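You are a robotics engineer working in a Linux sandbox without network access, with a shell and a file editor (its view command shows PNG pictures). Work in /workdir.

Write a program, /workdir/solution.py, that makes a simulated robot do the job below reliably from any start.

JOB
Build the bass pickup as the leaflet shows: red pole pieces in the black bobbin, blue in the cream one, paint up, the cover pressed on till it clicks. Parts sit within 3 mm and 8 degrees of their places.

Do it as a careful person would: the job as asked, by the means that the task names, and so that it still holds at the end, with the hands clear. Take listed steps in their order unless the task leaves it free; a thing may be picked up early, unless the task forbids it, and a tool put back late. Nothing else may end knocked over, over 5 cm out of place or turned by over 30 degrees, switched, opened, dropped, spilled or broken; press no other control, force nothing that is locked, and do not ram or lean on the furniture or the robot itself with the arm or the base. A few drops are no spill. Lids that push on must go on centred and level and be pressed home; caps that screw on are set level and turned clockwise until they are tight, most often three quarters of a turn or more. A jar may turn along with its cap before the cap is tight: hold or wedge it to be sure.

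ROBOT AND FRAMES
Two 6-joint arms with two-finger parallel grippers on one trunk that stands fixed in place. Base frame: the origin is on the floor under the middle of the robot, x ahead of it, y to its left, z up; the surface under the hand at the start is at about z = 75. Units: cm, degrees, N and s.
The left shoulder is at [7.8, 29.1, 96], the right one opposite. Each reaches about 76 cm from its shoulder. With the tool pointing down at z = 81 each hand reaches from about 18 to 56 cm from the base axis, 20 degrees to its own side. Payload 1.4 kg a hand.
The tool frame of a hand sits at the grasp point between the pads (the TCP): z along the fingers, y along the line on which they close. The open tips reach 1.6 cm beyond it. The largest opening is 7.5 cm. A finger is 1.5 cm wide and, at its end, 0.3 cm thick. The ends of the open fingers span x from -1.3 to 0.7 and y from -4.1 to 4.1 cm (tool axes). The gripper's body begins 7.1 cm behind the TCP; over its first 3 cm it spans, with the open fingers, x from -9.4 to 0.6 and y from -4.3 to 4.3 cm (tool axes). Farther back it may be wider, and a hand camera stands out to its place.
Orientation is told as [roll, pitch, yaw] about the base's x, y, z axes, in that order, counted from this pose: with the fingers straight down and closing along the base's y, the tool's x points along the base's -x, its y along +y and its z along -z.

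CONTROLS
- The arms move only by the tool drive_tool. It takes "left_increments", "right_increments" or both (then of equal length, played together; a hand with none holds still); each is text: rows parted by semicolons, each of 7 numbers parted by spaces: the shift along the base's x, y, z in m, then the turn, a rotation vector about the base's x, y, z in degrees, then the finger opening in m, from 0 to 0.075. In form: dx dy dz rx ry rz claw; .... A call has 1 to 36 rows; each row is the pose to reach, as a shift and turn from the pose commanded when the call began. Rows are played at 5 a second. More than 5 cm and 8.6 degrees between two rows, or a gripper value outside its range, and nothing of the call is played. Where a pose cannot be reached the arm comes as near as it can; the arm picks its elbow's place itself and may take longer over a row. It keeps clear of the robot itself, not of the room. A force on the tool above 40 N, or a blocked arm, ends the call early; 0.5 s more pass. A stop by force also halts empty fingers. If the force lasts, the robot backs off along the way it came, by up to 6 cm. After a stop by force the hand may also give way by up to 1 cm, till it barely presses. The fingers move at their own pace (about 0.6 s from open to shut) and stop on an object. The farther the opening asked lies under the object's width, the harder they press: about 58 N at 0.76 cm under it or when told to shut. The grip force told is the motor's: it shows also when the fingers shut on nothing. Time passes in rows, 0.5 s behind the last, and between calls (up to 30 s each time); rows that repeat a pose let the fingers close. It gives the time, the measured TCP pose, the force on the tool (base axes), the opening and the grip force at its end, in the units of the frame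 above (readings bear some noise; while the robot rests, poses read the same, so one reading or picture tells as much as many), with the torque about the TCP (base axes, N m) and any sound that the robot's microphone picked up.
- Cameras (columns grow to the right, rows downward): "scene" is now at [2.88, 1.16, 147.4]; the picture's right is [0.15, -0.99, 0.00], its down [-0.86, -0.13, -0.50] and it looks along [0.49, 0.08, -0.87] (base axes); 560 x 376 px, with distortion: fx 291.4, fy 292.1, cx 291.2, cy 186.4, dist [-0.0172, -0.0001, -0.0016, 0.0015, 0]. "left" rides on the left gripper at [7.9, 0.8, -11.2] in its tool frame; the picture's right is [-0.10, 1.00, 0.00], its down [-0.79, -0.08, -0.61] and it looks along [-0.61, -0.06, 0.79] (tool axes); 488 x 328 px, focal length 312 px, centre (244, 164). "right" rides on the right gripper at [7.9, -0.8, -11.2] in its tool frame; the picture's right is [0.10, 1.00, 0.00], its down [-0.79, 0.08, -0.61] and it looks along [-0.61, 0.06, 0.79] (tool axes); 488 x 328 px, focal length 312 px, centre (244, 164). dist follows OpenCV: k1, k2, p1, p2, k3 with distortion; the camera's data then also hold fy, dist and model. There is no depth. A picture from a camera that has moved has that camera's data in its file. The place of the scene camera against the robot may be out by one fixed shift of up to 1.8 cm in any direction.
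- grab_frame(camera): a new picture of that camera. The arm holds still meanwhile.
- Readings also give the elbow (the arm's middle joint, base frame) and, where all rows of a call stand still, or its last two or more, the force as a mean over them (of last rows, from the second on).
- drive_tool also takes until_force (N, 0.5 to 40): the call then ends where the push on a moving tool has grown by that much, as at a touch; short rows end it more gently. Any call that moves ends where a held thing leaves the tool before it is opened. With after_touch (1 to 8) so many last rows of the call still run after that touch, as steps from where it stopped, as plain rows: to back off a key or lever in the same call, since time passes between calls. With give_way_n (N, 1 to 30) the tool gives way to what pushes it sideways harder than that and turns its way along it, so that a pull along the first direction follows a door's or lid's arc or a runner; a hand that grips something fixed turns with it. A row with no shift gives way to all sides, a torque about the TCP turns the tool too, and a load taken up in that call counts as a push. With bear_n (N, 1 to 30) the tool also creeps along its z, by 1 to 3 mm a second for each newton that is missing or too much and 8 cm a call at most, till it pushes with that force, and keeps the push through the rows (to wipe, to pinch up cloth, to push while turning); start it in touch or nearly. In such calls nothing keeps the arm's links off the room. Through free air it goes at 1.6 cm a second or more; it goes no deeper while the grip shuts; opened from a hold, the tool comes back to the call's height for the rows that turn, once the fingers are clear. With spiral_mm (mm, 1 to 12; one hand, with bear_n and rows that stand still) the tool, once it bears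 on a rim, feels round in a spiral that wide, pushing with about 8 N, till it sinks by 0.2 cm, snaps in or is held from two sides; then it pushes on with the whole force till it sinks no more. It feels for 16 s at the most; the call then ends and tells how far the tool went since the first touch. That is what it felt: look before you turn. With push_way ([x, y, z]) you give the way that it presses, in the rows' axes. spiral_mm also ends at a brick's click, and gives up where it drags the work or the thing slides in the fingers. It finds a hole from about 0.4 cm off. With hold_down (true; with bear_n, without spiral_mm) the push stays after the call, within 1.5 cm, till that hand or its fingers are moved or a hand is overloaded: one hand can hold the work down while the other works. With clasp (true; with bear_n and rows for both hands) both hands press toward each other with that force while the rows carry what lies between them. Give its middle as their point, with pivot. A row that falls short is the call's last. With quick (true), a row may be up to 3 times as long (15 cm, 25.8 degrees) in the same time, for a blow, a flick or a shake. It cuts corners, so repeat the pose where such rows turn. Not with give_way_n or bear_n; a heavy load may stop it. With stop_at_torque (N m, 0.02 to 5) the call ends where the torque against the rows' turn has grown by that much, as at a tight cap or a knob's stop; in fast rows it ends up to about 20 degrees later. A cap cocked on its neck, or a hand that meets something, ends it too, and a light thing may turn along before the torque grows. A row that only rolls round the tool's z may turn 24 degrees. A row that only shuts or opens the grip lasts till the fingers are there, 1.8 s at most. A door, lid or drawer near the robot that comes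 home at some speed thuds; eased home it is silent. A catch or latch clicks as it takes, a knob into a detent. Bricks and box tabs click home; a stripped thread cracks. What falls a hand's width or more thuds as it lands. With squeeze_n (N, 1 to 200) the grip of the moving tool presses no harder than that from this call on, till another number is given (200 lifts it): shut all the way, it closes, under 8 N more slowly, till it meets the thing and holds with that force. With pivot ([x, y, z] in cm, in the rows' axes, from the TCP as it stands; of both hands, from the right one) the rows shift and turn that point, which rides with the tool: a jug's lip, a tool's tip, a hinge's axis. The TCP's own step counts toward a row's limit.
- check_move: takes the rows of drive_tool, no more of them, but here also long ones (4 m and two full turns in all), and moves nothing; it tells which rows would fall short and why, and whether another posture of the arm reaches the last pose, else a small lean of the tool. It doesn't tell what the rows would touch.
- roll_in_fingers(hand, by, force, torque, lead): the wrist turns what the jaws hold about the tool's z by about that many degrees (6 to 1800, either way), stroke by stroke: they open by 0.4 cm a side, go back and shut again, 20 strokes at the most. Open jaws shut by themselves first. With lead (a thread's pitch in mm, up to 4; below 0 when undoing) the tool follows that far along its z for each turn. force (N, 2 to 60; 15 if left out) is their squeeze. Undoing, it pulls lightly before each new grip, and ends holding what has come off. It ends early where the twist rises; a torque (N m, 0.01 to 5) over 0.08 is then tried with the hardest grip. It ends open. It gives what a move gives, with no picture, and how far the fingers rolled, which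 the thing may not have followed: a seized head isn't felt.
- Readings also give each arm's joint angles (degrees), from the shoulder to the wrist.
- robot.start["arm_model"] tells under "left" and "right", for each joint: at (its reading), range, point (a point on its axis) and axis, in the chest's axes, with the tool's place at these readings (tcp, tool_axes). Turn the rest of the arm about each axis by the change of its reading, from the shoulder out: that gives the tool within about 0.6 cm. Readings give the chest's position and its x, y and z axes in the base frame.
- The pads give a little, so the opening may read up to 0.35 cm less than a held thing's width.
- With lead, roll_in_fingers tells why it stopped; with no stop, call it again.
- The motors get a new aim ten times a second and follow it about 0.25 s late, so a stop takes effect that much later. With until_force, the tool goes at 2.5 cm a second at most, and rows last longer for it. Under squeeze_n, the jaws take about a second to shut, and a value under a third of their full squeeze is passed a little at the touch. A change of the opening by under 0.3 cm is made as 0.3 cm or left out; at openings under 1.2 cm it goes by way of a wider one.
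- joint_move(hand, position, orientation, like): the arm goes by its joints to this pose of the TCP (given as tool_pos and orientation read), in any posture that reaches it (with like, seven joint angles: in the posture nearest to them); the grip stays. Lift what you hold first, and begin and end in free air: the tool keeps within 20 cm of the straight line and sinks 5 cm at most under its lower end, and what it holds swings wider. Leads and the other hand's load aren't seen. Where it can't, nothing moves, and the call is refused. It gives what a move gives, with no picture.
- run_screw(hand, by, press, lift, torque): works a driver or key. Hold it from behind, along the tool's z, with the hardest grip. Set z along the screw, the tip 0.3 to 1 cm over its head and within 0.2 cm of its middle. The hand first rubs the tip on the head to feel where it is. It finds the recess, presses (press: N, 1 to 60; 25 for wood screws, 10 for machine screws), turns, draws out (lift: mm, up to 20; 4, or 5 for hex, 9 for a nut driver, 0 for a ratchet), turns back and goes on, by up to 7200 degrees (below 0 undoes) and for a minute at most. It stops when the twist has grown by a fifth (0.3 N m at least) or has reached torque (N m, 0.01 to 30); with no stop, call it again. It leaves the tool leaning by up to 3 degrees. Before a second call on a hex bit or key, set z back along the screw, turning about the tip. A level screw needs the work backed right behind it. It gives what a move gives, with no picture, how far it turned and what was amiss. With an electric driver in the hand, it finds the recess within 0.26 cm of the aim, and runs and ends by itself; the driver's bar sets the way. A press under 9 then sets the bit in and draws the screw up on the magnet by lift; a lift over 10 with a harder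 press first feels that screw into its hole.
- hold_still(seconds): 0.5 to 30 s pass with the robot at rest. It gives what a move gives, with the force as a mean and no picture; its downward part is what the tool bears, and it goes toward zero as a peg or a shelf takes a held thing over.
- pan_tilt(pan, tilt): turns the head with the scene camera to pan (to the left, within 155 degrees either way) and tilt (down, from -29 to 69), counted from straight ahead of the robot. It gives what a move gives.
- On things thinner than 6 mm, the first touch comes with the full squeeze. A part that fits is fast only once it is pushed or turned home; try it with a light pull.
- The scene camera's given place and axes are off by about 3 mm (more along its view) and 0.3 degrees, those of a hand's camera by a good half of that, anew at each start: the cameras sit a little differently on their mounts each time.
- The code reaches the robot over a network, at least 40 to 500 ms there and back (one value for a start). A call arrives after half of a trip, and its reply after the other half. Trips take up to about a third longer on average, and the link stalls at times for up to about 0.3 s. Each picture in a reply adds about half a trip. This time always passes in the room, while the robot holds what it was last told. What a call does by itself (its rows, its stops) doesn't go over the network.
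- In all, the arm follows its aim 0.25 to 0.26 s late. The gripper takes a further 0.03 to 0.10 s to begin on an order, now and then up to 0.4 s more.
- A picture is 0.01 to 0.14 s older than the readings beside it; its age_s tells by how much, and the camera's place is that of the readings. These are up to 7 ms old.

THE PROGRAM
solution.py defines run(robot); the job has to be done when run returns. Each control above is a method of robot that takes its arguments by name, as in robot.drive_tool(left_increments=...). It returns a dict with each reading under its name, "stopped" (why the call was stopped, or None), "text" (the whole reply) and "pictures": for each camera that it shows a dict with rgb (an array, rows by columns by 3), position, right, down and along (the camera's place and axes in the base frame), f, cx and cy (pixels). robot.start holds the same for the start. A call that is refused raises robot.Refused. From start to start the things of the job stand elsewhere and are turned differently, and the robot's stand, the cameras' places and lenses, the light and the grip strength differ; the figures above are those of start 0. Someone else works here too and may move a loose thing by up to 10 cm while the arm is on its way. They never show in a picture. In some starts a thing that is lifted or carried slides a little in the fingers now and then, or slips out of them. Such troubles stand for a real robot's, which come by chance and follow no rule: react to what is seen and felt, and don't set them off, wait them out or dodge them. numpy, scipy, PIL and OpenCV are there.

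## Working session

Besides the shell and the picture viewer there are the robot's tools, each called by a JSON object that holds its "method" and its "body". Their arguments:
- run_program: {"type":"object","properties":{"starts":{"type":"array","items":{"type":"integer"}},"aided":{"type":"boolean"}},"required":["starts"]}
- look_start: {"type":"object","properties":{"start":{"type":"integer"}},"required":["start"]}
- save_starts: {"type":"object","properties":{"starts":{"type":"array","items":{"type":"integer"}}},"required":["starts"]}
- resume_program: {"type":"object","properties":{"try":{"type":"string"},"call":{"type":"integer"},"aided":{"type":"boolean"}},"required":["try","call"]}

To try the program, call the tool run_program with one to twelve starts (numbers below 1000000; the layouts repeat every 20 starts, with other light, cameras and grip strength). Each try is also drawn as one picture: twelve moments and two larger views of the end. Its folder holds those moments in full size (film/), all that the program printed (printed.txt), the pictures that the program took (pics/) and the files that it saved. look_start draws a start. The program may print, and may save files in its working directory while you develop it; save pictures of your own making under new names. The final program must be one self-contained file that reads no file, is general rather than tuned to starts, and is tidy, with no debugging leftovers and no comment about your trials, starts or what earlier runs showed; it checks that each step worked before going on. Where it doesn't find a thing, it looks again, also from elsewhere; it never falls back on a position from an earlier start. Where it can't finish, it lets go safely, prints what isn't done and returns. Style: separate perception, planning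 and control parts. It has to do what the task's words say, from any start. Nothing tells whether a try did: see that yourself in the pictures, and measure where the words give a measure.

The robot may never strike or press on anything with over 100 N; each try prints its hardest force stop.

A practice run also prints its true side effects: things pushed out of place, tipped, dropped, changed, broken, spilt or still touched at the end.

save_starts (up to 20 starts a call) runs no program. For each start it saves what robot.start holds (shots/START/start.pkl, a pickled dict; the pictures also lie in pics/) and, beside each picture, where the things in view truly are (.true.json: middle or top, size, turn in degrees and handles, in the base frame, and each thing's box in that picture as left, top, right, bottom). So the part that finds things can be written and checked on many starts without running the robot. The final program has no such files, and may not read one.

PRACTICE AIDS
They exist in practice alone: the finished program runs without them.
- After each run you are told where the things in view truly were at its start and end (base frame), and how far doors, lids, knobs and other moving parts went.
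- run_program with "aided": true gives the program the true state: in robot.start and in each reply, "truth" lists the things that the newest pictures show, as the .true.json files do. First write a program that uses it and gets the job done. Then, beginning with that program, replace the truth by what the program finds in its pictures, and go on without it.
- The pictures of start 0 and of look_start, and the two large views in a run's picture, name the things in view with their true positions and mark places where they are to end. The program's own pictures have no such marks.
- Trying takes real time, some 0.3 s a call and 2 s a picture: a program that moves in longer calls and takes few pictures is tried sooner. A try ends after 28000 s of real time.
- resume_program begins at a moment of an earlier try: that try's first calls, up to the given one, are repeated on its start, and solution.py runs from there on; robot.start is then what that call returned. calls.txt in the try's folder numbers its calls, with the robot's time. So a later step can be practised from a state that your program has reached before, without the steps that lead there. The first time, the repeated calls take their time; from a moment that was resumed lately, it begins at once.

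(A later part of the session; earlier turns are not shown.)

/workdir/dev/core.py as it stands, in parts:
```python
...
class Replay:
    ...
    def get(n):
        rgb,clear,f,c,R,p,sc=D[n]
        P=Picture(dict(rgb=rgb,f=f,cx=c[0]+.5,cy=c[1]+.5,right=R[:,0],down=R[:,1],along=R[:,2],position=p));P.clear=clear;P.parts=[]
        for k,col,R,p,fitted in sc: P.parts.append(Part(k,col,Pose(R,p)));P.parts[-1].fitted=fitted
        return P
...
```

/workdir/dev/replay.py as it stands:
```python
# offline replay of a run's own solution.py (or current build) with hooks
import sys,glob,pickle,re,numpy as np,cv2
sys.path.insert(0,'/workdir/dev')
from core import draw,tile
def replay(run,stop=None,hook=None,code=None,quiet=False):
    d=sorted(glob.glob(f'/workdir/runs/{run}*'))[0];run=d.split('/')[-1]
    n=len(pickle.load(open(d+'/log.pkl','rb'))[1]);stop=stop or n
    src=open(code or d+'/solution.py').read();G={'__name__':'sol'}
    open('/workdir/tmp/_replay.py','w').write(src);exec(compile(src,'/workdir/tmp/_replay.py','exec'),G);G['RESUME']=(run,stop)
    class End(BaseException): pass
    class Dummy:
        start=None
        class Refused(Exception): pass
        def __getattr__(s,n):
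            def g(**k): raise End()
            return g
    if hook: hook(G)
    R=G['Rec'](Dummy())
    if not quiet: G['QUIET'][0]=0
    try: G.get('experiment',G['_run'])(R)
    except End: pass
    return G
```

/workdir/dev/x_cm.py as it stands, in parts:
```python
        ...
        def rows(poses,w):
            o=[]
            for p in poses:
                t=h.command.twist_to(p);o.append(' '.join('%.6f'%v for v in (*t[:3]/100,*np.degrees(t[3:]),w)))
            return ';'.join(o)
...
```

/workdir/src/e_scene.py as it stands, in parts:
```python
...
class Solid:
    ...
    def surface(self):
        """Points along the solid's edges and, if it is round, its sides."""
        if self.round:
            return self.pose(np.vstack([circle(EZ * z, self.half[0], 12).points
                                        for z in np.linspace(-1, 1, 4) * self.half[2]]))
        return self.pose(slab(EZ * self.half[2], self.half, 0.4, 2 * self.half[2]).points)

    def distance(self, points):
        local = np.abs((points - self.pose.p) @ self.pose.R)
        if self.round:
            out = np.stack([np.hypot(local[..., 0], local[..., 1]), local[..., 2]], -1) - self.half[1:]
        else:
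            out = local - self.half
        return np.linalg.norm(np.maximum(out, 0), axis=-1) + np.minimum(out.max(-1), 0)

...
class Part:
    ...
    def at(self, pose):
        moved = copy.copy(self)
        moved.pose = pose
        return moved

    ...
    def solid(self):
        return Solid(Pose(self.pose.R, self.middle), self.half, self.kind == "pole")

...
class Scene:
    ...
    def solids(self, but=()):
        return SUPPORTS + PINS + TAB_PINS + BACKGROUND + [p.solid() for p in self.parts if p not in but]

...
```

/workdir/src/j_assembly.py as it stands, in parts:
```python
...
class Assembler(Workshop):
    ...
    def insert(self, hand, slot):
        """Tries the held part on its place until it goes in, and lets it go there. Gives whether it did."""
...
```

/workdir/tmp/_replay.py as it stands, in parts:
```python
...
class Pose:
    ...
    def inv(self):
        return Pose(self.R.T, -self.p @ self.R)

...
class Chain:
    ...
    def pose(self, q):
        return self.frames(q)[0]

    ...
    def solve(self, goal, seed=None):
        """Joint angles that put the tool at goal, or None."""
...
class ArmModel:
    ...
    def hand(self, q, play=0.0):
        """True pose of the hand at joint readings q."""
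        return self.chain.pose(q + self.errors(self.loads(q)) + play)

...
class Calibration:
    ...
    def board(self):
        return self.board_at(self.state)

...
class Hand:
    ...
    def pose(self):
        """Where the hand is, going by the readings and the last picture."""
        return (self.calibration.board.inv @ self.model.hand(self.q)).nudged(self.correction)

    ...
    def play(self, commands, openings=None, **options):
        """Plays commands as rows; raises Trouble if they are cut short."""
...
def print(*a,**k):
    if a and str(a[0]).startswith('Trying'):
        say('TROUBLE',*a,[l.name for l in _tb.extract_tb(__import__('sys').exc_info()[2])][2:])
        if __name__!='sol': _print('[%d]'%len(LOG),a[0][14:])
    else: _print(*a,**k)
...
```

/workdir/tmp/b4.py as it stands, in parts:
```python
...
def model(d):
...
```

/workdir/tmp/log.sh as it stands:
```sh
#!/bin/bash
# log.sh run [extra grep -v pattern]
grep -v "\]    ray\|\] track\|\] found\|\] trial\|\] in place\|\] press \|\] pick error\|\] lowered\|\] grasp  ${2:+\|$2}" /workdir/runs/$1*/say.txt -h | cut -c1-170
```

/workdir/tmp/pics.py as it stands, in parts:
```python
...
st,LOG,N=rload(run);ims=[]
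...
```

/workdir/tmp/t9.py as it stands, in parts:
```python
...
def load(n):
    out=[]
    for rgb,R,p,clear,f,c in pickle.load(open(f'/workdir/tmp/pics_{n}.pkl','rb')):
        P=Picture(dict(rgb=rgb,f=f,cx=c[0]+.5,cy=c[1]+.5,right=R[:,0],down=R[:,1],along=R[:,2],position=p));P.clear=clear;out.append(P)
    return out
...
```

{"method": "run_program", "body": {"starts": [56,22,0,4,7,9]}}

```text
start 56: the program ran to its end; ended at 973 s after 521 calls; force stops 0; side effects: none; picture: runs/031_start56/film.png
truly, at the start (base frame, cm): wound bobbin middle [55.4, 19.5, 76.6], turned -90.0 degrees; pole piece middle [43.9, 28.8, 77.0], turned 44.0 degrees; pole piece middle [47.1, 34.0, 76.1], turned 56.0 degrees; pole piece middle [40.5, 21.0, 77.0], turned 172.0 degrees; pole piece middle [42.6, 9.9, 77.0], turned 28.0 degrees; wound bobbin middle [52.7, 28.6, 76.6], turned 156.0 degrees; pole piece middle [44.9, -21.5, 77.0], turned -92.0 degrees; pole piece middle [57.6, -20.6, 77.0], turned -54.0 degrees; pole piece middle [37.4, -7.0, 76.1], turned 63.0 degrees; pole piece middle [60.4, -14.2, 76.1], turned -179.0 degrees; pickup cover middle [53.2, -13.5, 77.0], turned -90.0 degrees
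truly, at the end (base frame, cm): wound bobbin middle [50.4, 3.0, 76.8], turned -90.0 degrees; pole piece middle [50.4, 0.2, 77.3], turned 5.0 degrees; pole piece middle [50.4, 2.1, 77.3], turned 5.0 degrees; pole piece middle [50.3, 4.0, 77.3], turned 142.0 degrees; pole piece middle [50.4, 5.9, 77.3], turned 58.0 degrees; wound bobbin middle [48.1, 3.0, 76.8], turned 90.0 degrees; pole piece middle [48.1, 4.0, 77.3], turned -51.0 degrees; pole piece middle [48.0, 5.8, 77.3], turned -22.0 degrees; pole piece middle [48.1, 2.1, 77.3], turned 79.0 degrees; pole piece middle [48.1, 0.2, 77.3], turned -130.0 degrees; pickup cover middle [49.2, 3.0, 77.3], turned -91.0 degrees
truly, parts that move: adding machine plus key slides from 0 (shut) to 3 (open) mm: -0 at the start, -0 to -0 on the way, -0 at the end
[350] the left hand was stopped: stopped in row 6 (left hand): the held thing left the tool; the commanded pose is now the measured one.
[406] the right hand was stopped: stopped in row 6 (right hand): the held thing left the tool; the commanded pose is now the measured one.
The pickup is built.

start 22: the program ran to its end; ended at 707 s after 371 calls; force stops 0; side effects: none; picture: runs/031_start22/film.png
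truly, at the start (base frame, cm): wound bobbin middle [51.0, 26.4, 76.3], turned -109.0 degrees; pole piece middle [33.9, 35.4, 76.1], turned -56.0 degrees; pole piece middle [29.9, 28.2, 77.0], turned 33.0 degrees; pole piece middle [27.8, 30.6, 76.1], turned 81.0 degrees; pole piece middle [46.0, 13.1, 77.0], turned -21.0 degrees; wound bobbin middle [39.7, 33.0, 76.6], turned -101.0 degrees; pole piece middle [49.3, -15.6, 77.0], turned 41.0 degrees; pole piece middle [36.6, -16.2, 77.0], turned 101.0 degrees; pole piece middle [27.6, -11.4, 75.5], turned 82.0 degrees; pole piece middle [33.8, -20.9, 76.1], turned 81.0 degrees; pickup cover middle [43.2, -8.5, 77.0], turned -90.0 degrees; pickup baseplate middle [39.2, 8.0, 76.9], turned -90.0 degrees; pickup work board middle [39.2, 8.0, 75.9], turned -90.0 degrees; paper roll middle [57.5, 25.5, 77.8], turned 180.0 degrees; staple strip middle [58.0, 34.0, 75.5], turned -90.0 degrees; pickup leaflet middle [60.4, -1.3, 88.1], turned -91.0 degrees
truly, at the end (base frame, cm): wound bobbin middle [40.3, 7.9, 76.8], turned 90.0 degrees; pole piece middle [40.4, 7.0, 77.3], turned 171.0 degrees; pole piece middle [40.4, 5.1, 77.3], turned -43.0 degrees; pole piece middle [40.4, 8.8, 77.3], turned -27.0 degrees; pole piece middle [40.3, 10.8, 77.3], turned -11.0 degrees; wound bobbin middle [38.0, 7.9, 76.8], turned 90.0 degrees; pole piece middle [38.0, 8.9, 77.3], turned 89.0 degrees; pole piece middle [38.0, 7.0, 77.3], turned 142.0 degrees; pole piece middle [38.0, 5.1, 77.3], turned -112.0 degrees; pole piece middle [38.0, 10.8, 77.3], turned 114.0 degrees; pickup cover middle [39.2, 8.0, 77.3], turned -90.0 degrees; wad of receipts middle [43.0, -72.0, 75.4], turned -76.0 degrees; tax form middle [33.5,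 -77.0, 75.6], its own corners [[17.1, -71.0, 73.5], [23.6, -91.6, 75.1], [50.1, -83.0, 75.8], [43.4, -62.4, 75.8]], 100% lying open; staple strip middle [58.0, 34.0, 75.5], turned -90.0 degrees
truly, parts that move: adding machine total key slides from 0 (shut) to 3 (open) mm: -0 at the start, -0 to -0 on the way, -0 at the end; adding machine zero key slides from 0 (shut) to 3 (open) mm: -0 at the start, -0 to -0 on the way, -0 at the end
The pickup is built.

start 0: the program ran to its end; ended at 698 s after 317 calls; force stops 0; side effects: none; picture: runs/031_start0/film.png
truly, at the start (base frame, cm): wound bobbin middle [29.4, 22.7, 76.6], turned -90.0 degrees; pole piece middle [26.9, 30.5, 77.0], turned 100.0 degrees; pole piece middle [41.4, 26.6, 76.1], turned -142.0 degrees; pole piece middle [24.2, 14.9, 77.0], turned -175.0 degrees; wound bobbin middle [23.1, 37.5, 76.2], turned 108.0 degrees; pole piece middle [31.6, -19.3, 76.1], turned -46.0 degrees; pole piece middle [23.4, 9.0, 77.0], turned 75.0 degrees; pole piece middle [20.9, -20.0, 76.1], turned 56.0 degrees; pole piece middle [24.7, -16.9, 77.0], turned -112.0 degrees; pickup cover middle [33.2, -8.5, 77.0], turned -90.0 degrees; pickup baseplate middle [29.2, 8.0, 76.9], turned -90.0 degrees; pickup work board middle [29.2, 8.0, 75.9], turned -90.0 degrees; pickup leaflet middle [49.6, -0.4, 88.1], turned -92.0 degrees; paper roll middle [47.5, 25.5, 77.8], turned 180.0 degrees; staple strip middle [48.0, 34.0, 75.5], turned -90.0 degrees; pencil middle [54.0, 42.5, 75.3], turned -90.0 degrees
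truly, at the end (base frame, cm): wound bobbin middle [30.3, 8.0, 76.8], turned -90.0 degrees; pole piece middle [30.3, 10.9, 77.3], turned 35.0 degrees; pole piece middle [30.3, 5.2, 77.3], turned 23.0 degrees; pole piece middle [30.3, 7.1, 77.3], turned 75.0 degrees; pole piece middle [30.3, 9.0, 77.3], turned 138.0 degrees; wound bobbin middle [28.0, 8.0, 76.8], turned 90.0 degrees; pole piece middle [28.0, 10.9, 77.3], turned -21.0 degrees; pole piece middle [28.0, 7.1, 77.3], turned 48.0 degrees; pole piece middle [28.0, 5.1, 77.3], turned 5.0 degrees; pole piece middle [27.9, 9.0, 77.3], turned -41.0 degrees; pickup cover middle [29.2, 8.0, 77.3], turned -90.0 degrees; staple strip middle [48.0, 34.0, 75.5], turned -90.0 degrees; paper roll middle [47.5, 25.5, 77.8], turned 180.0 degrees; letter middle [51.8, -40.0, 75.2], turned -178.0 degrees; letter middle [51.8, -40.0, 75.1], turned -180.0 degrees; label cassette middle [52.0, 57.0, 77.4], turned -90.0 degrees
truly, parts that move: adding machine plus key slides from 0 (shut) to 3 (open) mm: -0 at the start, -0 to -0 on the way, -0 at the end
The pickup is built.

start 4: the program ran to its end; ended at 638 s after 323 calls; force stops 0; side effects: none; picture: runs/031_start4/film.png
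truly, at the start (base frame, cm): wound bobbin middle [46.3, 14.5, 76.6], turned 171.0 degrees; pole piece middle [42.5, 21.5, 76.1], turned 79.0 degrees; pole piece middle [31.3, 7.9, 77.0], turned 125.0 degrees; pole piece middle [29.2, 17.1, 77.0], turned 166.0 degrees; pole piece middle [47.6, -3.4, 77.0], turned -46.0 degrees; wound bobbin middle [34.1, 22.0, 76.2], turned -93.0 degrees; pole piece middle [27.7, -12.0, 76.1], turned 135.0 degrees; pole piece middle [34.6, -32.8, 77.0], turned 120.0 degrees; pole piece middle [45.7, -6.6, 77.0], turned 176.0 degrees; pole piece middle [37.3, -31.0, 77.0], turned 95.0 degrees; pickup cover middle [43.2, -23.5, 77.0], turned -90.0 degrees; pickup baseplate middle [39.2, -7.0, 76.9], turned -90.0 degrees; pickup work board middle [39.2, -7.0, 75.9], turned -90.0 degrees; pickup leaflet middle [59.8, -18.7, 88.1], turned -89.0 degrees; label cassette middle [62.0, 42.0, 77.4], turned -90.0 degrees; parcel middle [59.2, 62.0, 78.5], turned -90.0 degrees
truly, at the end (base frame, cm): wound bobbin middle [40.4, -7.1, 76.8], turned 90.0 degrees; pole piece middle [40.4, -9.9, 77.3], turned 43.0 degrees; pole piece middle [40.4, -4.3, 77.3], turned 92.0 degrees; pole piece middle [40.4, -6.1, 77.3], turned 133.0 degrees; pole piece middle [40.4, -8.0, 77.3], turned -32.0 degrees; wound bobbin middle [38.0, -7.1, 76.8], turned -90.0 degrees; pole piece middle [38.1, -9.9, 77.3], turned 173.0 degrees; pole piece middle [38.0, -8.1, 77.3], turned -150.0 degrees; pickup cover middle [39.2, -7.1, 77.3], turned -90.0 degrees; label cassette middle [62.0, 42.0, 77.4], turned -90.0 degrees
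truly, parts that move: adding machine total key slides from 0 (shut) to 3 (open) mm: -0 at the start, -0 to -0 on the way, -0 at the end; adding machine zero key slides from 0 (shut) to 3 (open) mm: -0 at the start, -0 to -0 on the way, -0 at the end
The pickup is built.

start 7: the program ran to its end; ended at 745 s after 401 calls; force stops 0; side effects: none; picture: runs/031_start7/film.png
truly, at the start (base frame, cm): wound bobbin middle [33.6, 38.0, 75.6], turned 178.0 degrees; pole piece middle [52.1, 20.7, 76.1], turned -102.0 degrees; pole piece middle [38.3, 29.7, 76.1], turned -113.0 degrees; pole piece middle [52.7, 24.0, 76.1], turned -131.0 degrees; pole piece middle [29.6, 15.9, 77.0], turned 5.0 degrees; wound bobbin middle [43.6, 25.2, 76.6], turned -68.0 degrees; pole piece middle [34.8, -22.4, 77.0], turned 125.0 degrees; pole piece middle [28.0, -9.7, 76.1], turned 99.0 degrees; pole piece middle [27.9, -19.7, 76.1], turned 64.0 degrees; pole piece middle [28.1, -2.8, 76.1], turned -6.0 degrees; pickup cover middle [43.2, -13.5, 77.0], turned -90.0 degrees; pickup baseplate middle [39.2, 3.0, 76.9], turned -90.0 degrees; pickup work board middle [39.2, 3.0, 75.9], turned -90.0 degrees; pickup leaflet middle [60.7, -6.4, 88.1], turned -93.0 degrees; paper roll middle [57.5, 20.5, 77.8], turned 180.0 degrees; staple strip middle [58.0, 29.0, 75.5], turned -90.0 degrees
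truly, at the end (base frame, cm): wound bobbin middle [40.4, 3.0, 76.8], turned 90.0 degrees; pole piece middle [40.3, 4.0, 77.3], turned -128.0 degrees; pole piece middle [40.3, 0.2, 77.3], turned -78.0 degrees; pole piece middle [40.4, 2.1, 77.3], turned 138.0 degrees; pole piece middle [40.4, 5.9, 77.3], turned 94.0 degrees; wound bobbin middle [38.0, 3.0, 76.8], turned -90.0 degrees; pole piece middle [37.9, 5.8, 77.3], turned 161.0 degrees; pole piece middle [38.0, 2.1, 77.3], turned 124.0 degrees; pole piece middle [37.9, 3.9, 77.3], turned 145.0 degrees; pole piece middle [37.9, 0.1, 77.3], turned 1.0 degrees; pickup cover middle [39.2, 3.0, 77.3], turned -90.0 degrees
truly, parts that move: adding machine total key slides from 0 (shut) to 3 (open) mm: -0 at the start, -0 to -0 on the way, -0 at the end; adding machine zero key slides from 0 (shut) to 3 (open) mm: -0 at the start, -0 to -0 on the way, -0 at the end
The pickup is built.

start 9: the program ran to its end; ended at 1349 s after 671 calls; force stops 0; side effects: none; picture: runs/031_start9/film.png
truly, at the start (base frame, cm): wound bobbin middle [35.8, 13.3, 76.6], turned -129.0 degrees; pole piece middle [25.3, 22.2, 77.0], turned -101.0 degrees; pole piece middle [45.9, 19.6, 76.1], turned 129.0 degrees; pole piece middle [26.2, 26.5, 76.1], turned 167.0 degrees; pole piece middle [24.5, 6.0, 77.0], turned -141.0 degrees; wound bobbin middle [33.0, 25.1, 76.4], turned 106.0 degrees; pole piece middle [22.1, -2.2, 76.1], turned -177.0 degrees; pole piece middle [39.5, -27.8, 77.0], turned -24.0 degrees; pole piece middle [22.3, -13.5, 75.5], turned -91.0 degrees; pole piece middle [30.3, -31.8, 76.1], turned -1.0 degrees; pickup cover middle [38.2, -18.5, 77.0], turned -90.0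 degrees; pickup baseplate middle [34.2, -2.0, 76.9], turned -90.0 degrees; pickup work board middle [34.2, -2.0, 75.9], turned -90.0 degrees; pickup leaflet middle [54.9, -12.7, 88.1], turned -88.0 degrees; paper roll middle [52.5, 15.5, 77.8], turned 180.0 degrees; staple strip middle [53.0, 24.0, 75.5], turned -90.0 degrees
truly, at the end (base frame, cm): wound bobbin middle [35.4, -2.1, 76.8], turned 90.0 degrees; pole piece middle [35.5, -3.0, 77.3], turned -146.0 degrees; pole piece middle [35.4, -1.1, 77.3], turned -20.0 degrees; pole piece middle [35.4, -4.9, 77.3], turned 34.0 degrees; pole piece middle [35.5, 0.8, 77.3], turned 136.0 degrees; wound bobbin middle [33.0, -2.0, 76.8], turned 90.0 degrees; pole piece middle [33.1, -3.0, 77.3], turned 78.0 degrees; pole piece middle [33.0, 0.8, 77.3], turned 33.0 degrees; pole piece middle [33.0, -4.8, 77.3], turned -5.0 degrees; pole piece middle [33.1, -1.1, 77.3], turned 79.0 degrees; pickup cover middle [34.2, -2.1, 77.3], turned -90.0 degrees; label cassette middle [57.0, 47.0, 77.4], turned -90.0 degrees; letter middle [56.8, -50.0, 75.2], turned -178.0 degrees; letter middle [56.8, -50.0, 75.1], turned 180.0 degrees
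truly, parts that move: adding machine total key slides from 0 (shut) to 3 (open) mm: -0 at the start, -0 to -0 on the way, -0 at the end; adding machine zero key slides from 0 (shut) to 3 (open) mm: -0 at the start, -0 to -0 on the way, -0 at the end; adding machine one key slides from 0 (shut) to 3 (open) mm: -0 at the start, -0 to -0 on the way, -0 at the end
[293] the right hand doesn't get to the blue pole.
[324] a part has left its place.
[385] the black bobbin isn't where it was.
[393] the black bobbin isn't where it was.
[463] no black bobbin is to be seen.
The pickup is built.
```

```bash
cd /workdir && cp -r src bak/src_c8a && tmp/log.sh 031_start9 "LOOK\|PECK" | sed -n 1,70p; echo; tmp/log.sh 031_start56 "LOOK\|PECK" | sed -n 8,40p; cat tmp/pics.py tmp/end.py
```

```text
[42] PLAN black bobbin [ 1.57 15.28  0.62] left 4.54 yaw 51 pitch 0 roll 0 4.6
[66] PLAN cream bobbin [-1.27 26.93  0.42] left 5.68 yaw -74 pitch -10 roll -4 4.6
[87] PLAN red pole [-7.9  28.3   0.05] left 4.06 yaw -11 pitch 0 roll 0 2.3
[108] PLAN red pole [-8.84 24.07  1.05] left 4.72 yaw -23 pitch 0 roll 0 2.3
[127] PLAN red pole [11.71 21.47  0.05] left 5.44 yaw 15 pitch 0 roll 0 2.3
[152] PLAN red pole [-9.69  8.05  1.05] left 9.26 yaw -54 pitch 0 roll 0 2.3
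[175] PLAN blue pole [  5.36 -25.82   1.05] right 1.73 yaw 4 pitch 0 roll 0 2.3
[197] PLAN blue pole [ -3.87 -29.84   0.05] right 1.85 yaw -4 pitch 0 roll 0 2.3
[220] PLAN blue pole [-12.11  -0.13   0.05] left 18.31 yaw -20 pitch 12 roll 0 2.3
[251] inspected blue pole [-11.95 -11.51  -0.53] [ 0.01 -0.01 -0.  ] 90 [-1.    0.01  0.  ] 0.86
[251] PLAN blue pole [-11.95 -11.51  -0.53] right 58.37 yaw 0 pitch 11 roll 0 2.3
[261] set down [-2.79 -9.3   0.47] 90 pitch 101.31
[266] down -0.01 90 0.16
[280] inspected blue pole [ -2.1  -10.     0.45] [-0.01 -0.01 -0.01] 90 [-0.73  0.68  0.  ] 0.86
[280] PLAN blue pole [ -2.1  -10.     0.45] right 73.25 yaw 137 pitch 38 roll 0 2.3
[293] TROUBLE Trying again: the right hand doesn't get to the blue pole. ['fetch', 'pick']
[300] inspected blue pole [ -2.11 -10.     0.45] [-0.02 -0.06 -0.  ] 90 [-0.72  0.69  0.  ] 0.86
[300] PLAN blue pole [ -2.11 -10.     0.45] right 83.97 yaw -44 pitch -43 roll 0 2.3
[310] set down [ 1.1  12.46  2.14] 6 pitch 47.06
[316] down 0.15 6 0.39
[324] TROUBLE Trying again: a part has left its place. ['fetch', 'fit', 'audit']
[381] PLAN black bobbin [ 1.05 -0.04  1.51] left 76.8 yaw -73 pitch -25 roll -31 4.6
[385] TROUBLE Trying again: the black bobbin isn't where it was. ['clear_plate', 'fetch', 'pick']
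[393] TROUBLE Trying again: the black bobbin isn't where it was. ['clear_plate', 'fetch', 'inspect']
[393] PLAN red pole [ 1.32 -2.89  1.25] right 57.62 yaw 69 pitch 0 roll 0 2.3
[403] set down [ 7.  -2.5  2.1] 0 pitch -0.48
[408] down 0.2 0 0.31
[410] PLAN red pole [1.25 2.8  1.25] left 58.01 yaw -61 pitch 0 roll 0 2.3
[421] set down [7.  2.5 2.1] 0 pitch -0.01
[426] down 0.3 1 0.26
[428] PLAN red pole [ 1.3  -0.97  1.25] right 55.41 yaw -48 pitch 12 roll 0 2.3
[439] set down [-7.  -0.   2.1] 0 pitch 12.17
[444] down 0.04 0 0.14
[446] PLAN red pole [1.32 0.9  1.25] right 47.72 yaw 13 pitch 0 roll 0 2.3
[453] grasp SLID [ 0.9  0.1  1.5  0.  -5.3  0. ] 20 26 0.6 21 28 [ 0.9  0.1  1.5  0.  -5.3  0. ] 0.82
[455] grasp SLID [ 0.4  0.2 -1.9 -0.2  7.9 -0. ] 29 29 0.56 24 35 [ 0.4  0.2 -1.9 -0.2  7.9 -0. ] 0.82
[456] set down [-7.   5.   2.1] 0 pitch -2.78
[461] down 0.05 0 0.21
[463] TROUBLE Trying again: no black bobbin is to be seen. []
[507] PLAN red pole [ 7.09 -2.6   1.05] right 7.65 yaw 80 pitch 0 roll 0 2.3
[530] PLAN red pole [-6.84 -0.08  1.05] right 8.31 yaw 51 pitch 0 roll 0 2.3
[551] PLAN red pole [-6.9   5.02  1.05] right 9.02 yaw 56 pitch 0 roll 0 2.3
[574] PLAN red pole [7.45 2.69 1.05] left 9.6 yaw -86 pitch 0 roll 0 2.3
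[596] PLAN blue pole [ 0.9  12.5   1.05] left 6.47 yaw -35 pitch 0 roll 0 2.3
[622] PLAN black cover [  4.02 -16.5    1.05] right 2.84 yaw 90 pitch 0 roll 0 7.2
[642] grasp SLID [-0.1 -0.   0.3  0.   3.  -0. ] 214 226 0 75 135 [-0.1 -0.   0.3  0.   3.  -0. ] 5.2
[644] grasp SLID [ 0.1  0.1 -0.5  0.3 -2.2  0.1] 206 225 0 87 127 [ 0.1  0.1 -0.5  0.3 -2.2  0.1] 5.21

[174] PLAN blue pole [  8.47 -23.65   1.05] right 9.97 yaw 10 pitch -28 roll 0 2.3
[196] PLAN blue pole [ -4.3  -24.39   1.05] right 9.14 yaw 13 pitch -20 roll 0 2.3
[217] PLAN blue pole [-11.85  -9.48   0.05] right 12.83 yaw 38 pitch -20 roll 0 2.3
[238] PLAN blue pole [ 11.25 -17.21   0.05] right 14.38 yaw 1 pitch -28 roll 0 2.3
[266] PLAN black cover [  4.02 -16.54   1.05] right 14.92 yaw 90 pitch -30 roll 0 7.2
[283] grasp SLID [ 1.1 -0.2  1.8 -0.4  7.2  0.7] 217 223 0 20 138 [ 1.1 -0.2  1.8 -0.4  7.2  0.7] 5.19
[284] set down [-7.  -0.   2.1] 0 pitch -38.01
[289] down 0.02 0 0.11
[304] inspected black cover [-7.02  0.01  1.  ] [-0.   -0.01 -0.08] 1 [-0.01  0.    1.  ] 0.76
[304] PLAN black cover [-7.02  0.01  1.  ] left 17.17 yaw -92 pitch -30 roll 1 7.2
[320] grasp SLID [ 0.6  0.1  2.  -0.2  6.6 -0.2] 194 225 0 -12 115 [ 0.6  0.1  2.  -0.2  6.6 -0.2] 5.19
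[321] set down [-7.   0.   2.1] 0 pitch -37.38
[326] down -0.04 0 0.26
[340] inspected black cover [-7.01  0.03  1.  ] [ 0.02  0.02 -0.03] 1 [-0.01  0.    1.  ] 0.79
[340] PLAN black cover [-7.01  0.03  1.  ] left 17.15 yaw -95 pitch -30 roll 1 7.2
[349] grasp SLID [-0.  -0.1  1.3  0.3  1.9  0.2] 185 227 0 73 105 [-0.  -0.1  1.3  0.3  1.9  0.2] 5.19
[350] TROUBLE Trying again: the left hand was stopped: stopped in row 6 (left hand): the held thing left the tool; the commanded pose is now the measured one. ['fetch', '
[395] PLAN black cover [-6.67  0.62  1.01] right 18.52 yaw 83 pitch -30 roll 0 7.2
[406] TROUBLE Trying again: the right hand was stopped: stopped in row 6 (right hand): the held thing left the tool; the commanded pose is now the measured one. ['fetch',
[452] PLAN black cover [-2.91  0.39  2.02] left 48.39 yaw -94 pitch -3 roll 17 7.2
[462] set down [-7.   2.5  2.1] 0 pitch 0.37
[467] down 0.08 0 0.27
[475] inspected black cover [-7.12  2.55  1.05] [-0.07 -0.05 -0.09] 0 [-0. -0.  1.] 0.8
[475] PLAN black cover [-7.12  2.55  1.05] left 25.76 yaw -92 pitch -30 roll 0 7.2
import sys; sys.path.insert(0,'/workdir/dev')
from core import *
# pics.py run cols zoom w h gamma idx...   (call numbers; a-b ranges), crop around the tips
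run=sys.argv[1];cols=int(sys.argv[2]);z=float(sys.argv[3]);w,h=int(sys.argv[4]),int(sys.argv[5]);gam=float(sys.argv[6])
st,LOG,N=rload(run);ims=[]
for a in sys.argv[7:]:
    r=[int(x) for x in a.split('-')]
    for i in range(r[0],min(r[-1],len(LOG))+1):
        if LOG[i-1][0]!='grab_frame': continue
        im=cv2.imdecode(list(LOG[i-1][2]['pictures'].values())[0]['rgb'],1)[::-1,::-1,::-1].copy()
        if w<488: im=cv2.getRectSubPix(im,(w,h),(243.5,min(215,327.5-h/2)))
        im=cv2.resize((255*(im/255.)**gam).astype(np.uint8),None,fx=z,fy=z,interpolation=cv2.INTER_CUBIC if z>1 else cv2.INTER_AREA)
        cv2.putText(im,str(i),(3,14),0,0.5,(0,255,255),1);ims.append(im)
tile(ims,cols);print(len(ims))
# last picture(s) of each try of a run
import sys,glob; sys.path.insert(0,'/workdir/dev')
from core import *
ims=[]
for d in sorted(glob.glob(f'/workdir/runs/{sys.argv[1]}*')):
    st,LOG,N=rload(d.split('/')[-1]+'/../'+d.split('/')[-1]) if 0 else pickle.load(open(d+'/log.pkl','rb'))
    r=[r for n,k,r in LOG if n=='grab_frame'][-2];im=cv2.imdecode(list(r['pictures'].values())[0]['rgb'],1)[::-1,::-1,::-1][170:,110:378].copy()
    im=(255*(im/255.)**.7).astype(np.uint8);cv2.putText(im,d.split('_')[-1],(3,14),0,0.5,(0,255,255),1);ims.append(im)
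tile(ims,4)
```

```bash
cd /workdir && grep -E "^\[(31[6-9]|32[0-4]|37[0-9]|38[0-9]|39[0-3])\]" runs/031_start9/say.txt | grep -v "pole" | cut -c1-150; echo; grep -E "^\[(2[6-9][0-9]|3[0-5][0-9]|39[5-9]|40[0-9]|4[7-9][0-9]|50[0-9])\]" runs/031_start56/say.txt | grep -v "in place\|LOOK\|track\|found" | cut -c1-150; python3 tmp/pics.py 031_start9 3 1 488 328 0.7 319-324 381-392
```

```text
[316] down 0.15 6 0.39
[324] in place cream bobbin [0.1 0.  0.1 0.1 0.6 0. ] 145 157 0
[324] in place cream bobbin [-0.1  0.2  0.2  0.5 -0.   0.1] 146 150 0
[324] in place cream bobbin [-0.6 -0.2  0.2  0.4  0.4  0. ] 96 104 0
[324] TROUBLE Trying again: a part has left its place. ['fetch', 'fit', 'audit']
[375] found black bobbin [ 1.05 -0.04  1.51] 31 0.51
[381] in place cream bobbin [-0.1 -0.1  0.7  0.2  0.4  0. ] 112 124 0
[381] in place cream bobbin [-0.1  0.1  0.   0.8  0.1  0.1] 99 104 0
[381] in place cream bobbin [-0.2 -0.1  0.1  0.5  0.3  0.1] 99 100 0
[381] PLAN black bobbin [ 1.05 -0.04  1.51] left 76.8 yaw -73 pitch -25 roll -31 4.6
[385] track [ 5.9  7.2 -0.6 -0.9  0.1 -0.1] 87 181 0
[385] TROUBLE Trying again: the black bobbin isn't where it was. ['clear_plate', 'fetch', 'pick']
[393] TROUBLE Trying again: the black bobbin isn't where it was. ['clear_plate', 'fetch', 'inspect']

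[266] PLAN black cover [  4.02 -16.54   1.05] right 14.92 yaw 90 pitch -30 roll 0 7.2
[272] pick error [ 0.55 -1.29 -0.35] lag 1.63 thrust 2.1
[279] trial [ 1.2 -5.  10.9 -1.   0.3 -0.2] lag 2.5
[281] trial [-0.8 -0.2  2.1 -0.   0.   0. ] lag 1.17
[283] grasp SLID [ 1.1 -0.2  1.8 -0.4  7.2  0.7] 217 223 0 20 138 [ 1.1 -0.2  1.8 -0.4  7.2  0.7] 5.19
[283] PECK [-0.26  0.43  7.82] sunk -1.74 lag 2.85 [-6.8  0.8 -0.3] aim [0. 0.]
[283]    ray [-0.26  0.43]
[284] set down [-7.  -0.   2.1] 0 pitch -38.01
[289] down 0.02 0 0.11
[304] inspected black cover [-7.02  0.01  1.  ] [-0.   -0.01 -0.08] 1 [-0.01  0.    1.  ] 0.76
[304] PLAN black cover [-7.02  0.01  1.  ] left 17.17 yaw -92 pitch -30 roll 1 7.2
[309] pick error [-0.11  0.27 -0.17] lag 1.63 thrust -0.7
[316] trial [ 1.6  3.6 10.9  0.8  0.2  0.5] lag 2.39
[318] trial [ 0.2 -0.1  2.6  0.   0.1 -0. ] lag 1.92
[320] grasp SLID [ 0.6  0.1  2.  -0.2  6.6 -0.2] 194 225 0 -12 115 [ 0.6  0.1  2.  -0.2  6.6 -0.2] 5.19
[320] PECK [-0.71 -2.15  7.85] sunk -0.92 lag 3.09 [ 6.1 -0.   0.1] aim [0. 0.]
[320]    ray [-0.71 -2.15]
[321] set down [-7.   0.   2.1] 0 pitch -37.38
[326] down -0.04 0 0.26
[340] inspected black cover [-7.01  0.03  1.  ] [ 0.02  0.02 -0.03] 1 [-0.01  0.    1.  ] 0.79
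[340] PLAN black cover [-7.01  0.03  1.  ] left 17.15 yaw -95 pitch -30 roll 1 7.2
[345] pick error [0.02 0.55 0.33] lag 2.19 thrust 1.2
[347] grasp  [-1.7  0.  -0.7  0.2 -0.1 -0.5] 208 227 0 121 131 [-1.2  0.1 -1.4  0.2  0.1 -0.7] 5.19
[349] grasp SLID [-0.  -0.1  1.3  0.3  1.9  0.2] 185 227 0 73 105 [-0.  -0.1  1.3  0.3  1.9  0.2] 5.19
[350] TROUBLE Trying again: the left hand was stopped: stopped in row 6 (left hand): the held thing left the tool; the commanded pose is now the measu
[395] PLAN black cover [-6.67  0.62  1.01] right 18.52 yaw 83 pitch -30 roll 0 7.2
[401] pick error [ 0.08 -0.23 -1.03] lag 1.52 thrust 0.5
[403] grasp  [-2.  -0.  -0.5 -0.   0.3  0.3] 217 224 0 131 140 [-1.9 -0.1 -0.7 -0.1  0.4  0.3] 5.2
[406] TROUBLE Trying again: the right hand was stopped: stopped in row 6 (right hand): the held thing left the tool; the commanded pose is now the mea
[475] inspected black cover [-7.12  2.55  1.05] [-0.07 -0.05 -0.09] 0 [-0. -0.  1.] 0.8
[475] PLAN black cover [-7.12  2.55  1.05] left 25.76 yaw -92 pitch -30 roll 0 7.2
[480] pick error [ 0.2   0.36 -1.57] lag -0.0 thrust 0.0
[482] pick error [0.32 0.27 0.26] lag 0.69 thrust -1.1
[484] grasp  [-1.5  0.1 -0.6 -0.1  0.1 -0.3] 212 227 0 127 138 [-0.9  0.1 -1.3 -0.2  0.2 -0.2] 5.19
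[489] trial [ 2.5  2.9 10.7  0.7 -0.6  0.9] lag 1.3
[491] trial [0.1 0.  2.9 0.1 0.1 0.3] lag 1.45
[493] PECK [-0.11  1.11  5.36] sunk 6.17 lag -1.07 [-0.4  0.3 -0. ] aim [0. 0.]
[495] lowered 0.1 [ 0.7  2.7  2.4 -0.6  0.5 -0.1] 1.92 []
[509] press 0.3 [-0.01  0.04  2.82] [-4.7, 2.0, 1.4] []
7
```

View /workdir/tmp/a.png

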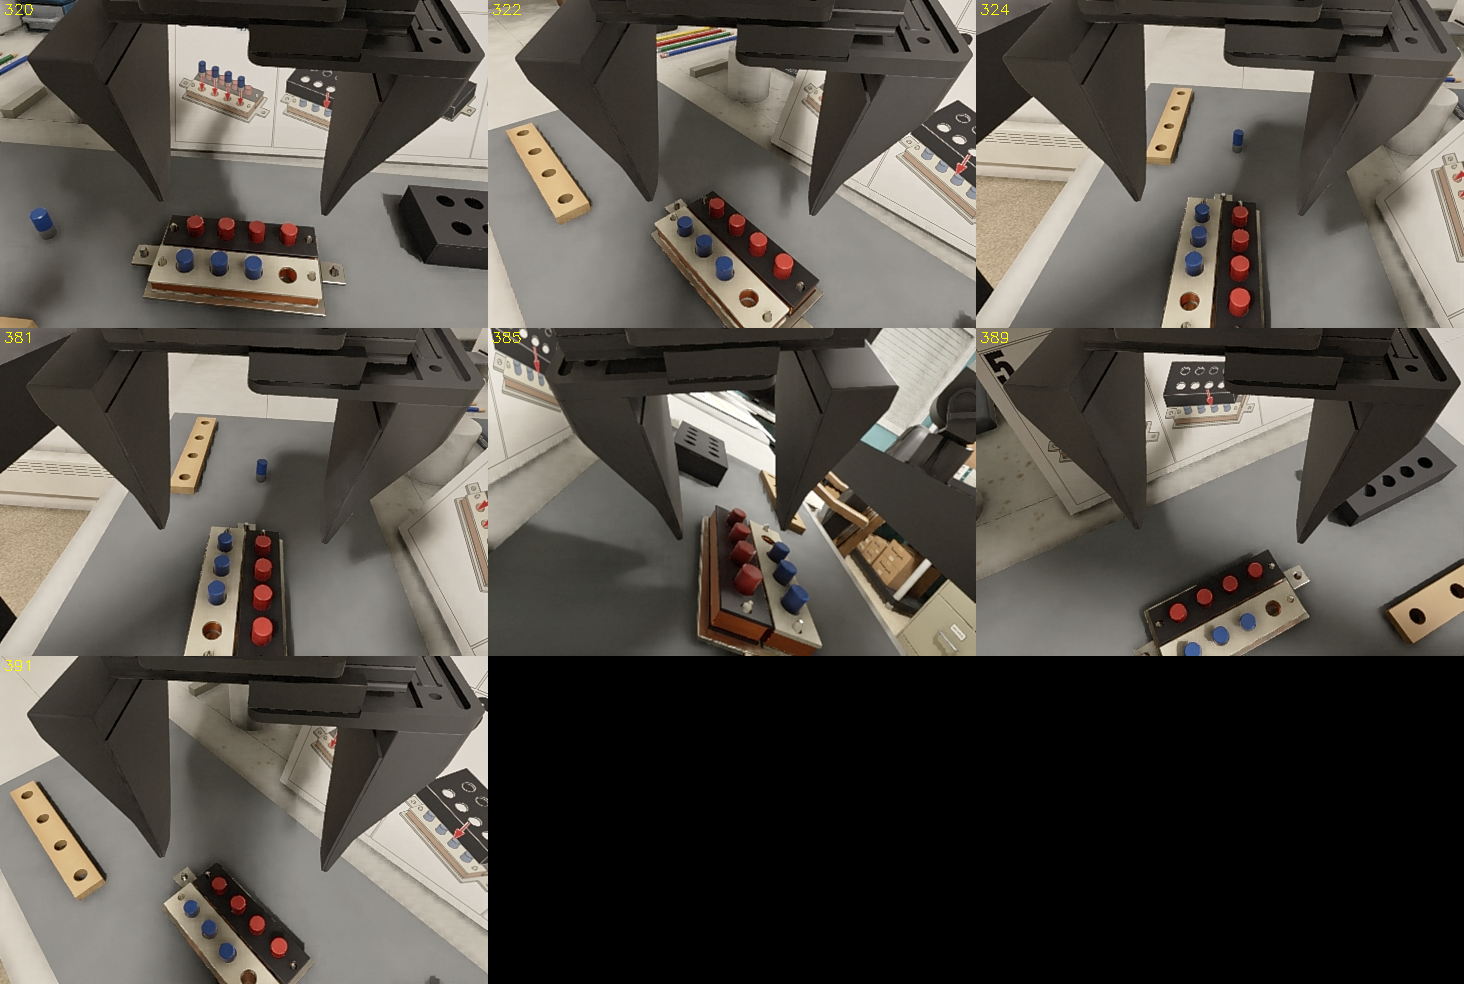

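```bash
cd /workdir && python3 tmp/pics.py 031_start56 4 1.2 300 220 0.6 281-283 318-320 345-349 401-405; python3 - <<'E'
import pickle,glob,numpy as np
np.set_printoptions(suppress=True,precision=1,linewidth=200)
for d in sorted(glob.glob('/workdir/runs/0[23]*')):
    try: st,LOG,N=pickle.load(open(d+'/log.pkl','rb'))
    except: continue
    g=None
    for i,(m,k,r) in enumerate(LOG):
        if isinstance(r,tuple): continue
        if 'squeeze_n' in k: g=(i+1,r['time'],r[[a for a in k if a.endswith('ments')][0].split('_')[0]+'_grip_width'])
        if r.get('stopped') and 'left the tool' in r['stopped']:
            key=[a for a in k if a.endswith('ments')][0];rows=np.array([x.split() for x in k[key].split(';')],float);n=int(r['stopped'].split('row ')[1].split()[0])
            print(d[-12:],i+1,'gripped',g,'t',r['time'],'row',n,'of',len(rows),rows[n-1,:3]*100,rows[n-1,3:6],'force',LOG[i-1][2].get(key.split('_')[0]+'_finger_force'))
E
```

```text
10
s/024_start0 82 gripped (78, 162.2, 2.28) t 167.8 row 6 of 14 [  7.4 -10.4   3.8] [ 2.3  0.4 -6.1] force None
s/024_start9 422 gripped (418, 818.1, 5.2) t 823.6 row 7 of 10 [ 0.2 14.3  3.7] [-1.1 -0.2  0.1] force None
/027_start32 55 gripped (51, 105.6, 2.28) t 113.7 row 18 of 36 [-11.6 -10.3   1.7] [ -2.3 -11.3 -79.5] force None
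/029_start23 53 gripped (49, 93.3, 2.26) t 98.8 row 6 of 19 [-0.5 -4.   2.6] [  0.5   0.1 -10.8] force None
/031_start56 350 gripped (346, 658.5, 5.19) t 663.6 row 6 of 8 [5.7 0.1 2.7] [-0.9 -0.5  4.4] force None
/031_start56 406 gripped (402, 759.5, 5.2) t 764.2 row 6 of 7 [ 7.3 -1.2  1.7] [-1.8  0.1  6.4] force None
```

View /workdir/tmp/a.png

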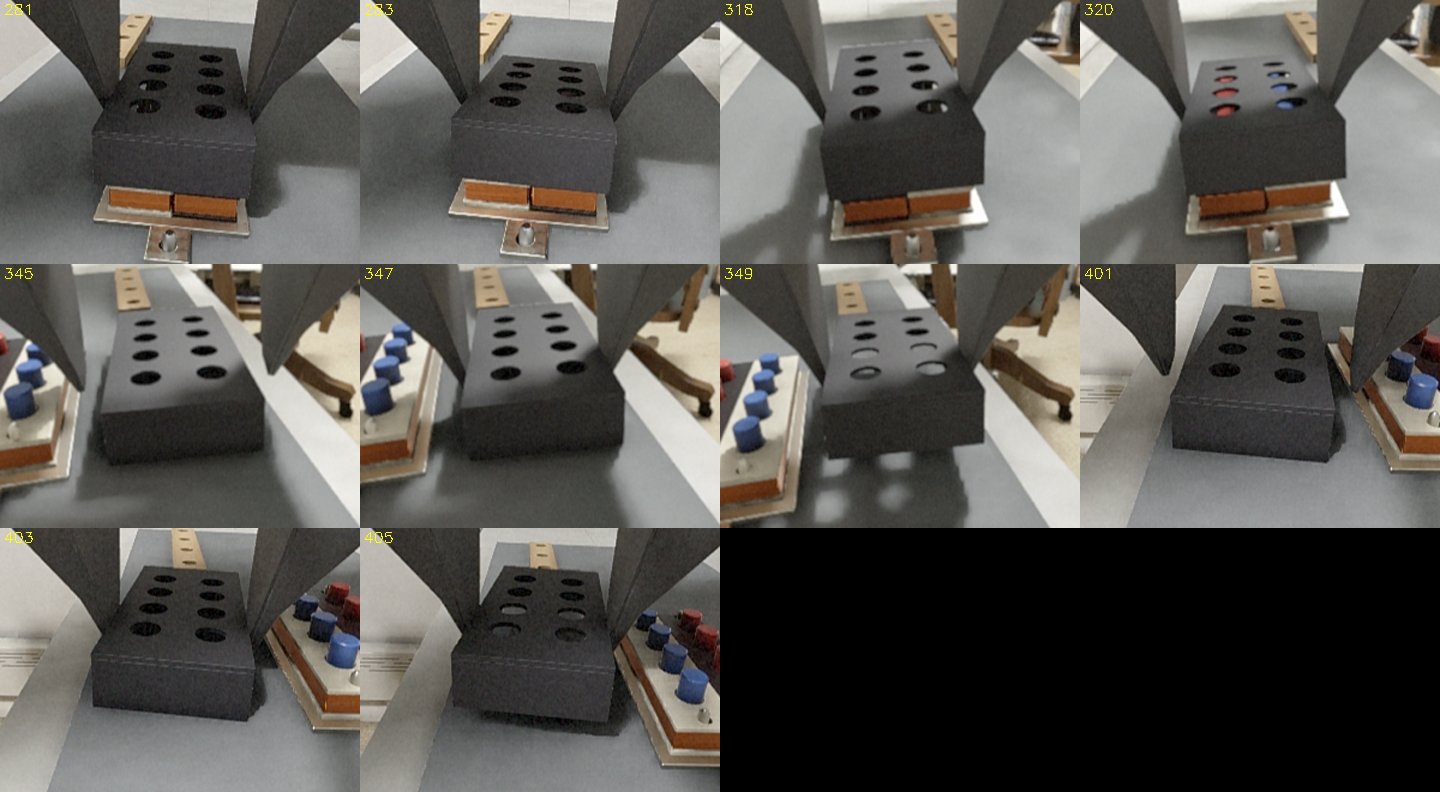

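```bash
cd /workdir && cat > tmp/d1.py <<'E'
import sys,numpy as np
sys.path.insert(0,'/workdir/dev')
from replay import replay
def hook(G):
    H=G['Hand'];play=H.play;W=G['Workshop'];tr=W.travel;job=[None];G['say']=lambda *a:None
    def tr2(s,*a,**k): job[0]=s;return tr(s,*a,**k)
    W.travel=tr2
    def play2(s,commands,*a,**k):
        n=len(G['LOG'])+1
        if n in map(int,sys.argv[2:]):
            print('call',n,'start: part low',s.load.solid().surface()[:,2].min().round(2),'lag',round(s.lag,2))
            q=s.q;sc=job[0].scene
            for c in commands:
                q=s.chain.solve(c,q);P=s.calibration.board.inv@s.model.hand(q);pts=s.load.at(P@s.grasp).solid().surface()
                print('   mid',pts.mean(0).round(1),'low',pts[:,2].min().round(2),'gap',min(x.distance(pts).min() for x in sc.solids([s.load])).round(2))
            try: return play(s,commands,*a,**k)
            finally:
                pts=s.load.at(s.pose@s.grasp).solid().surface();print('  stop at',pts.mean(0).round(1),pts[:,2].min().round(2),s.reply[s.side+'_wrist_force'],s.reply.get('heard'),s.width)
        return play(s,commands,*a,**k)
    H.play=play2
replay(sys.argv[1],max(map(int,sys.argv[2:])),hook)
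E
python3 tmp/d1.py 031_start56 350 406 2>&1 | tail -24
```

```text
call 350 start: part low 1.29 lag -0.29
   mid [-7.2 -0.2  3.7] low 2.51 gap 2.24
   mid [-7.1 -0.1  4.8] low 3.57 gap 2.94
   mid [-7.  -0.   5.5] low 4.34 gap 3.38
   mid [-5.6 -0.   5.5] low 4.38 gap 2.53
   mid [-3.5 -0.   5.6] low 4.44 gap 2.18
   mid [-1.4 -0.   5.6] low 4.5 gap 2.23
   mid [ 0.1 -0.   5.6] low 4.52 gap 2.39
   mid [ 0.1 -0.   4.9] low 3.82 gap 1.75
  stop at [-2.5  0.1  5.7] 4.54 [-1.9, 0.7, -0.7] None 2.79
call 406 start: part low 1.54 lag -0.39
   mid [-6.8  0.9  3.9] low 2.8 gap 1.99
   mid [-6.7  0.6  4.6] low 3.49 gap 2.43
   mid [-5.4  0.5  4.6] low 3.53 gap 1.5
   mid [-3.4  0.3  4.7] low 3.6 gap 1.32
   mid [-1.4  0.1  4.8] low 3.69 gap 1.4
   mid [-0.  -0.   4.8] low 3.76 gap 1.71
   mid [-0.  -0.   4.8] low 3.77 gap 1.72
  stop at [ 0.2 -0.1  4.9] 3.87 [5.3, 2.8, 0.0] None 3.41
```

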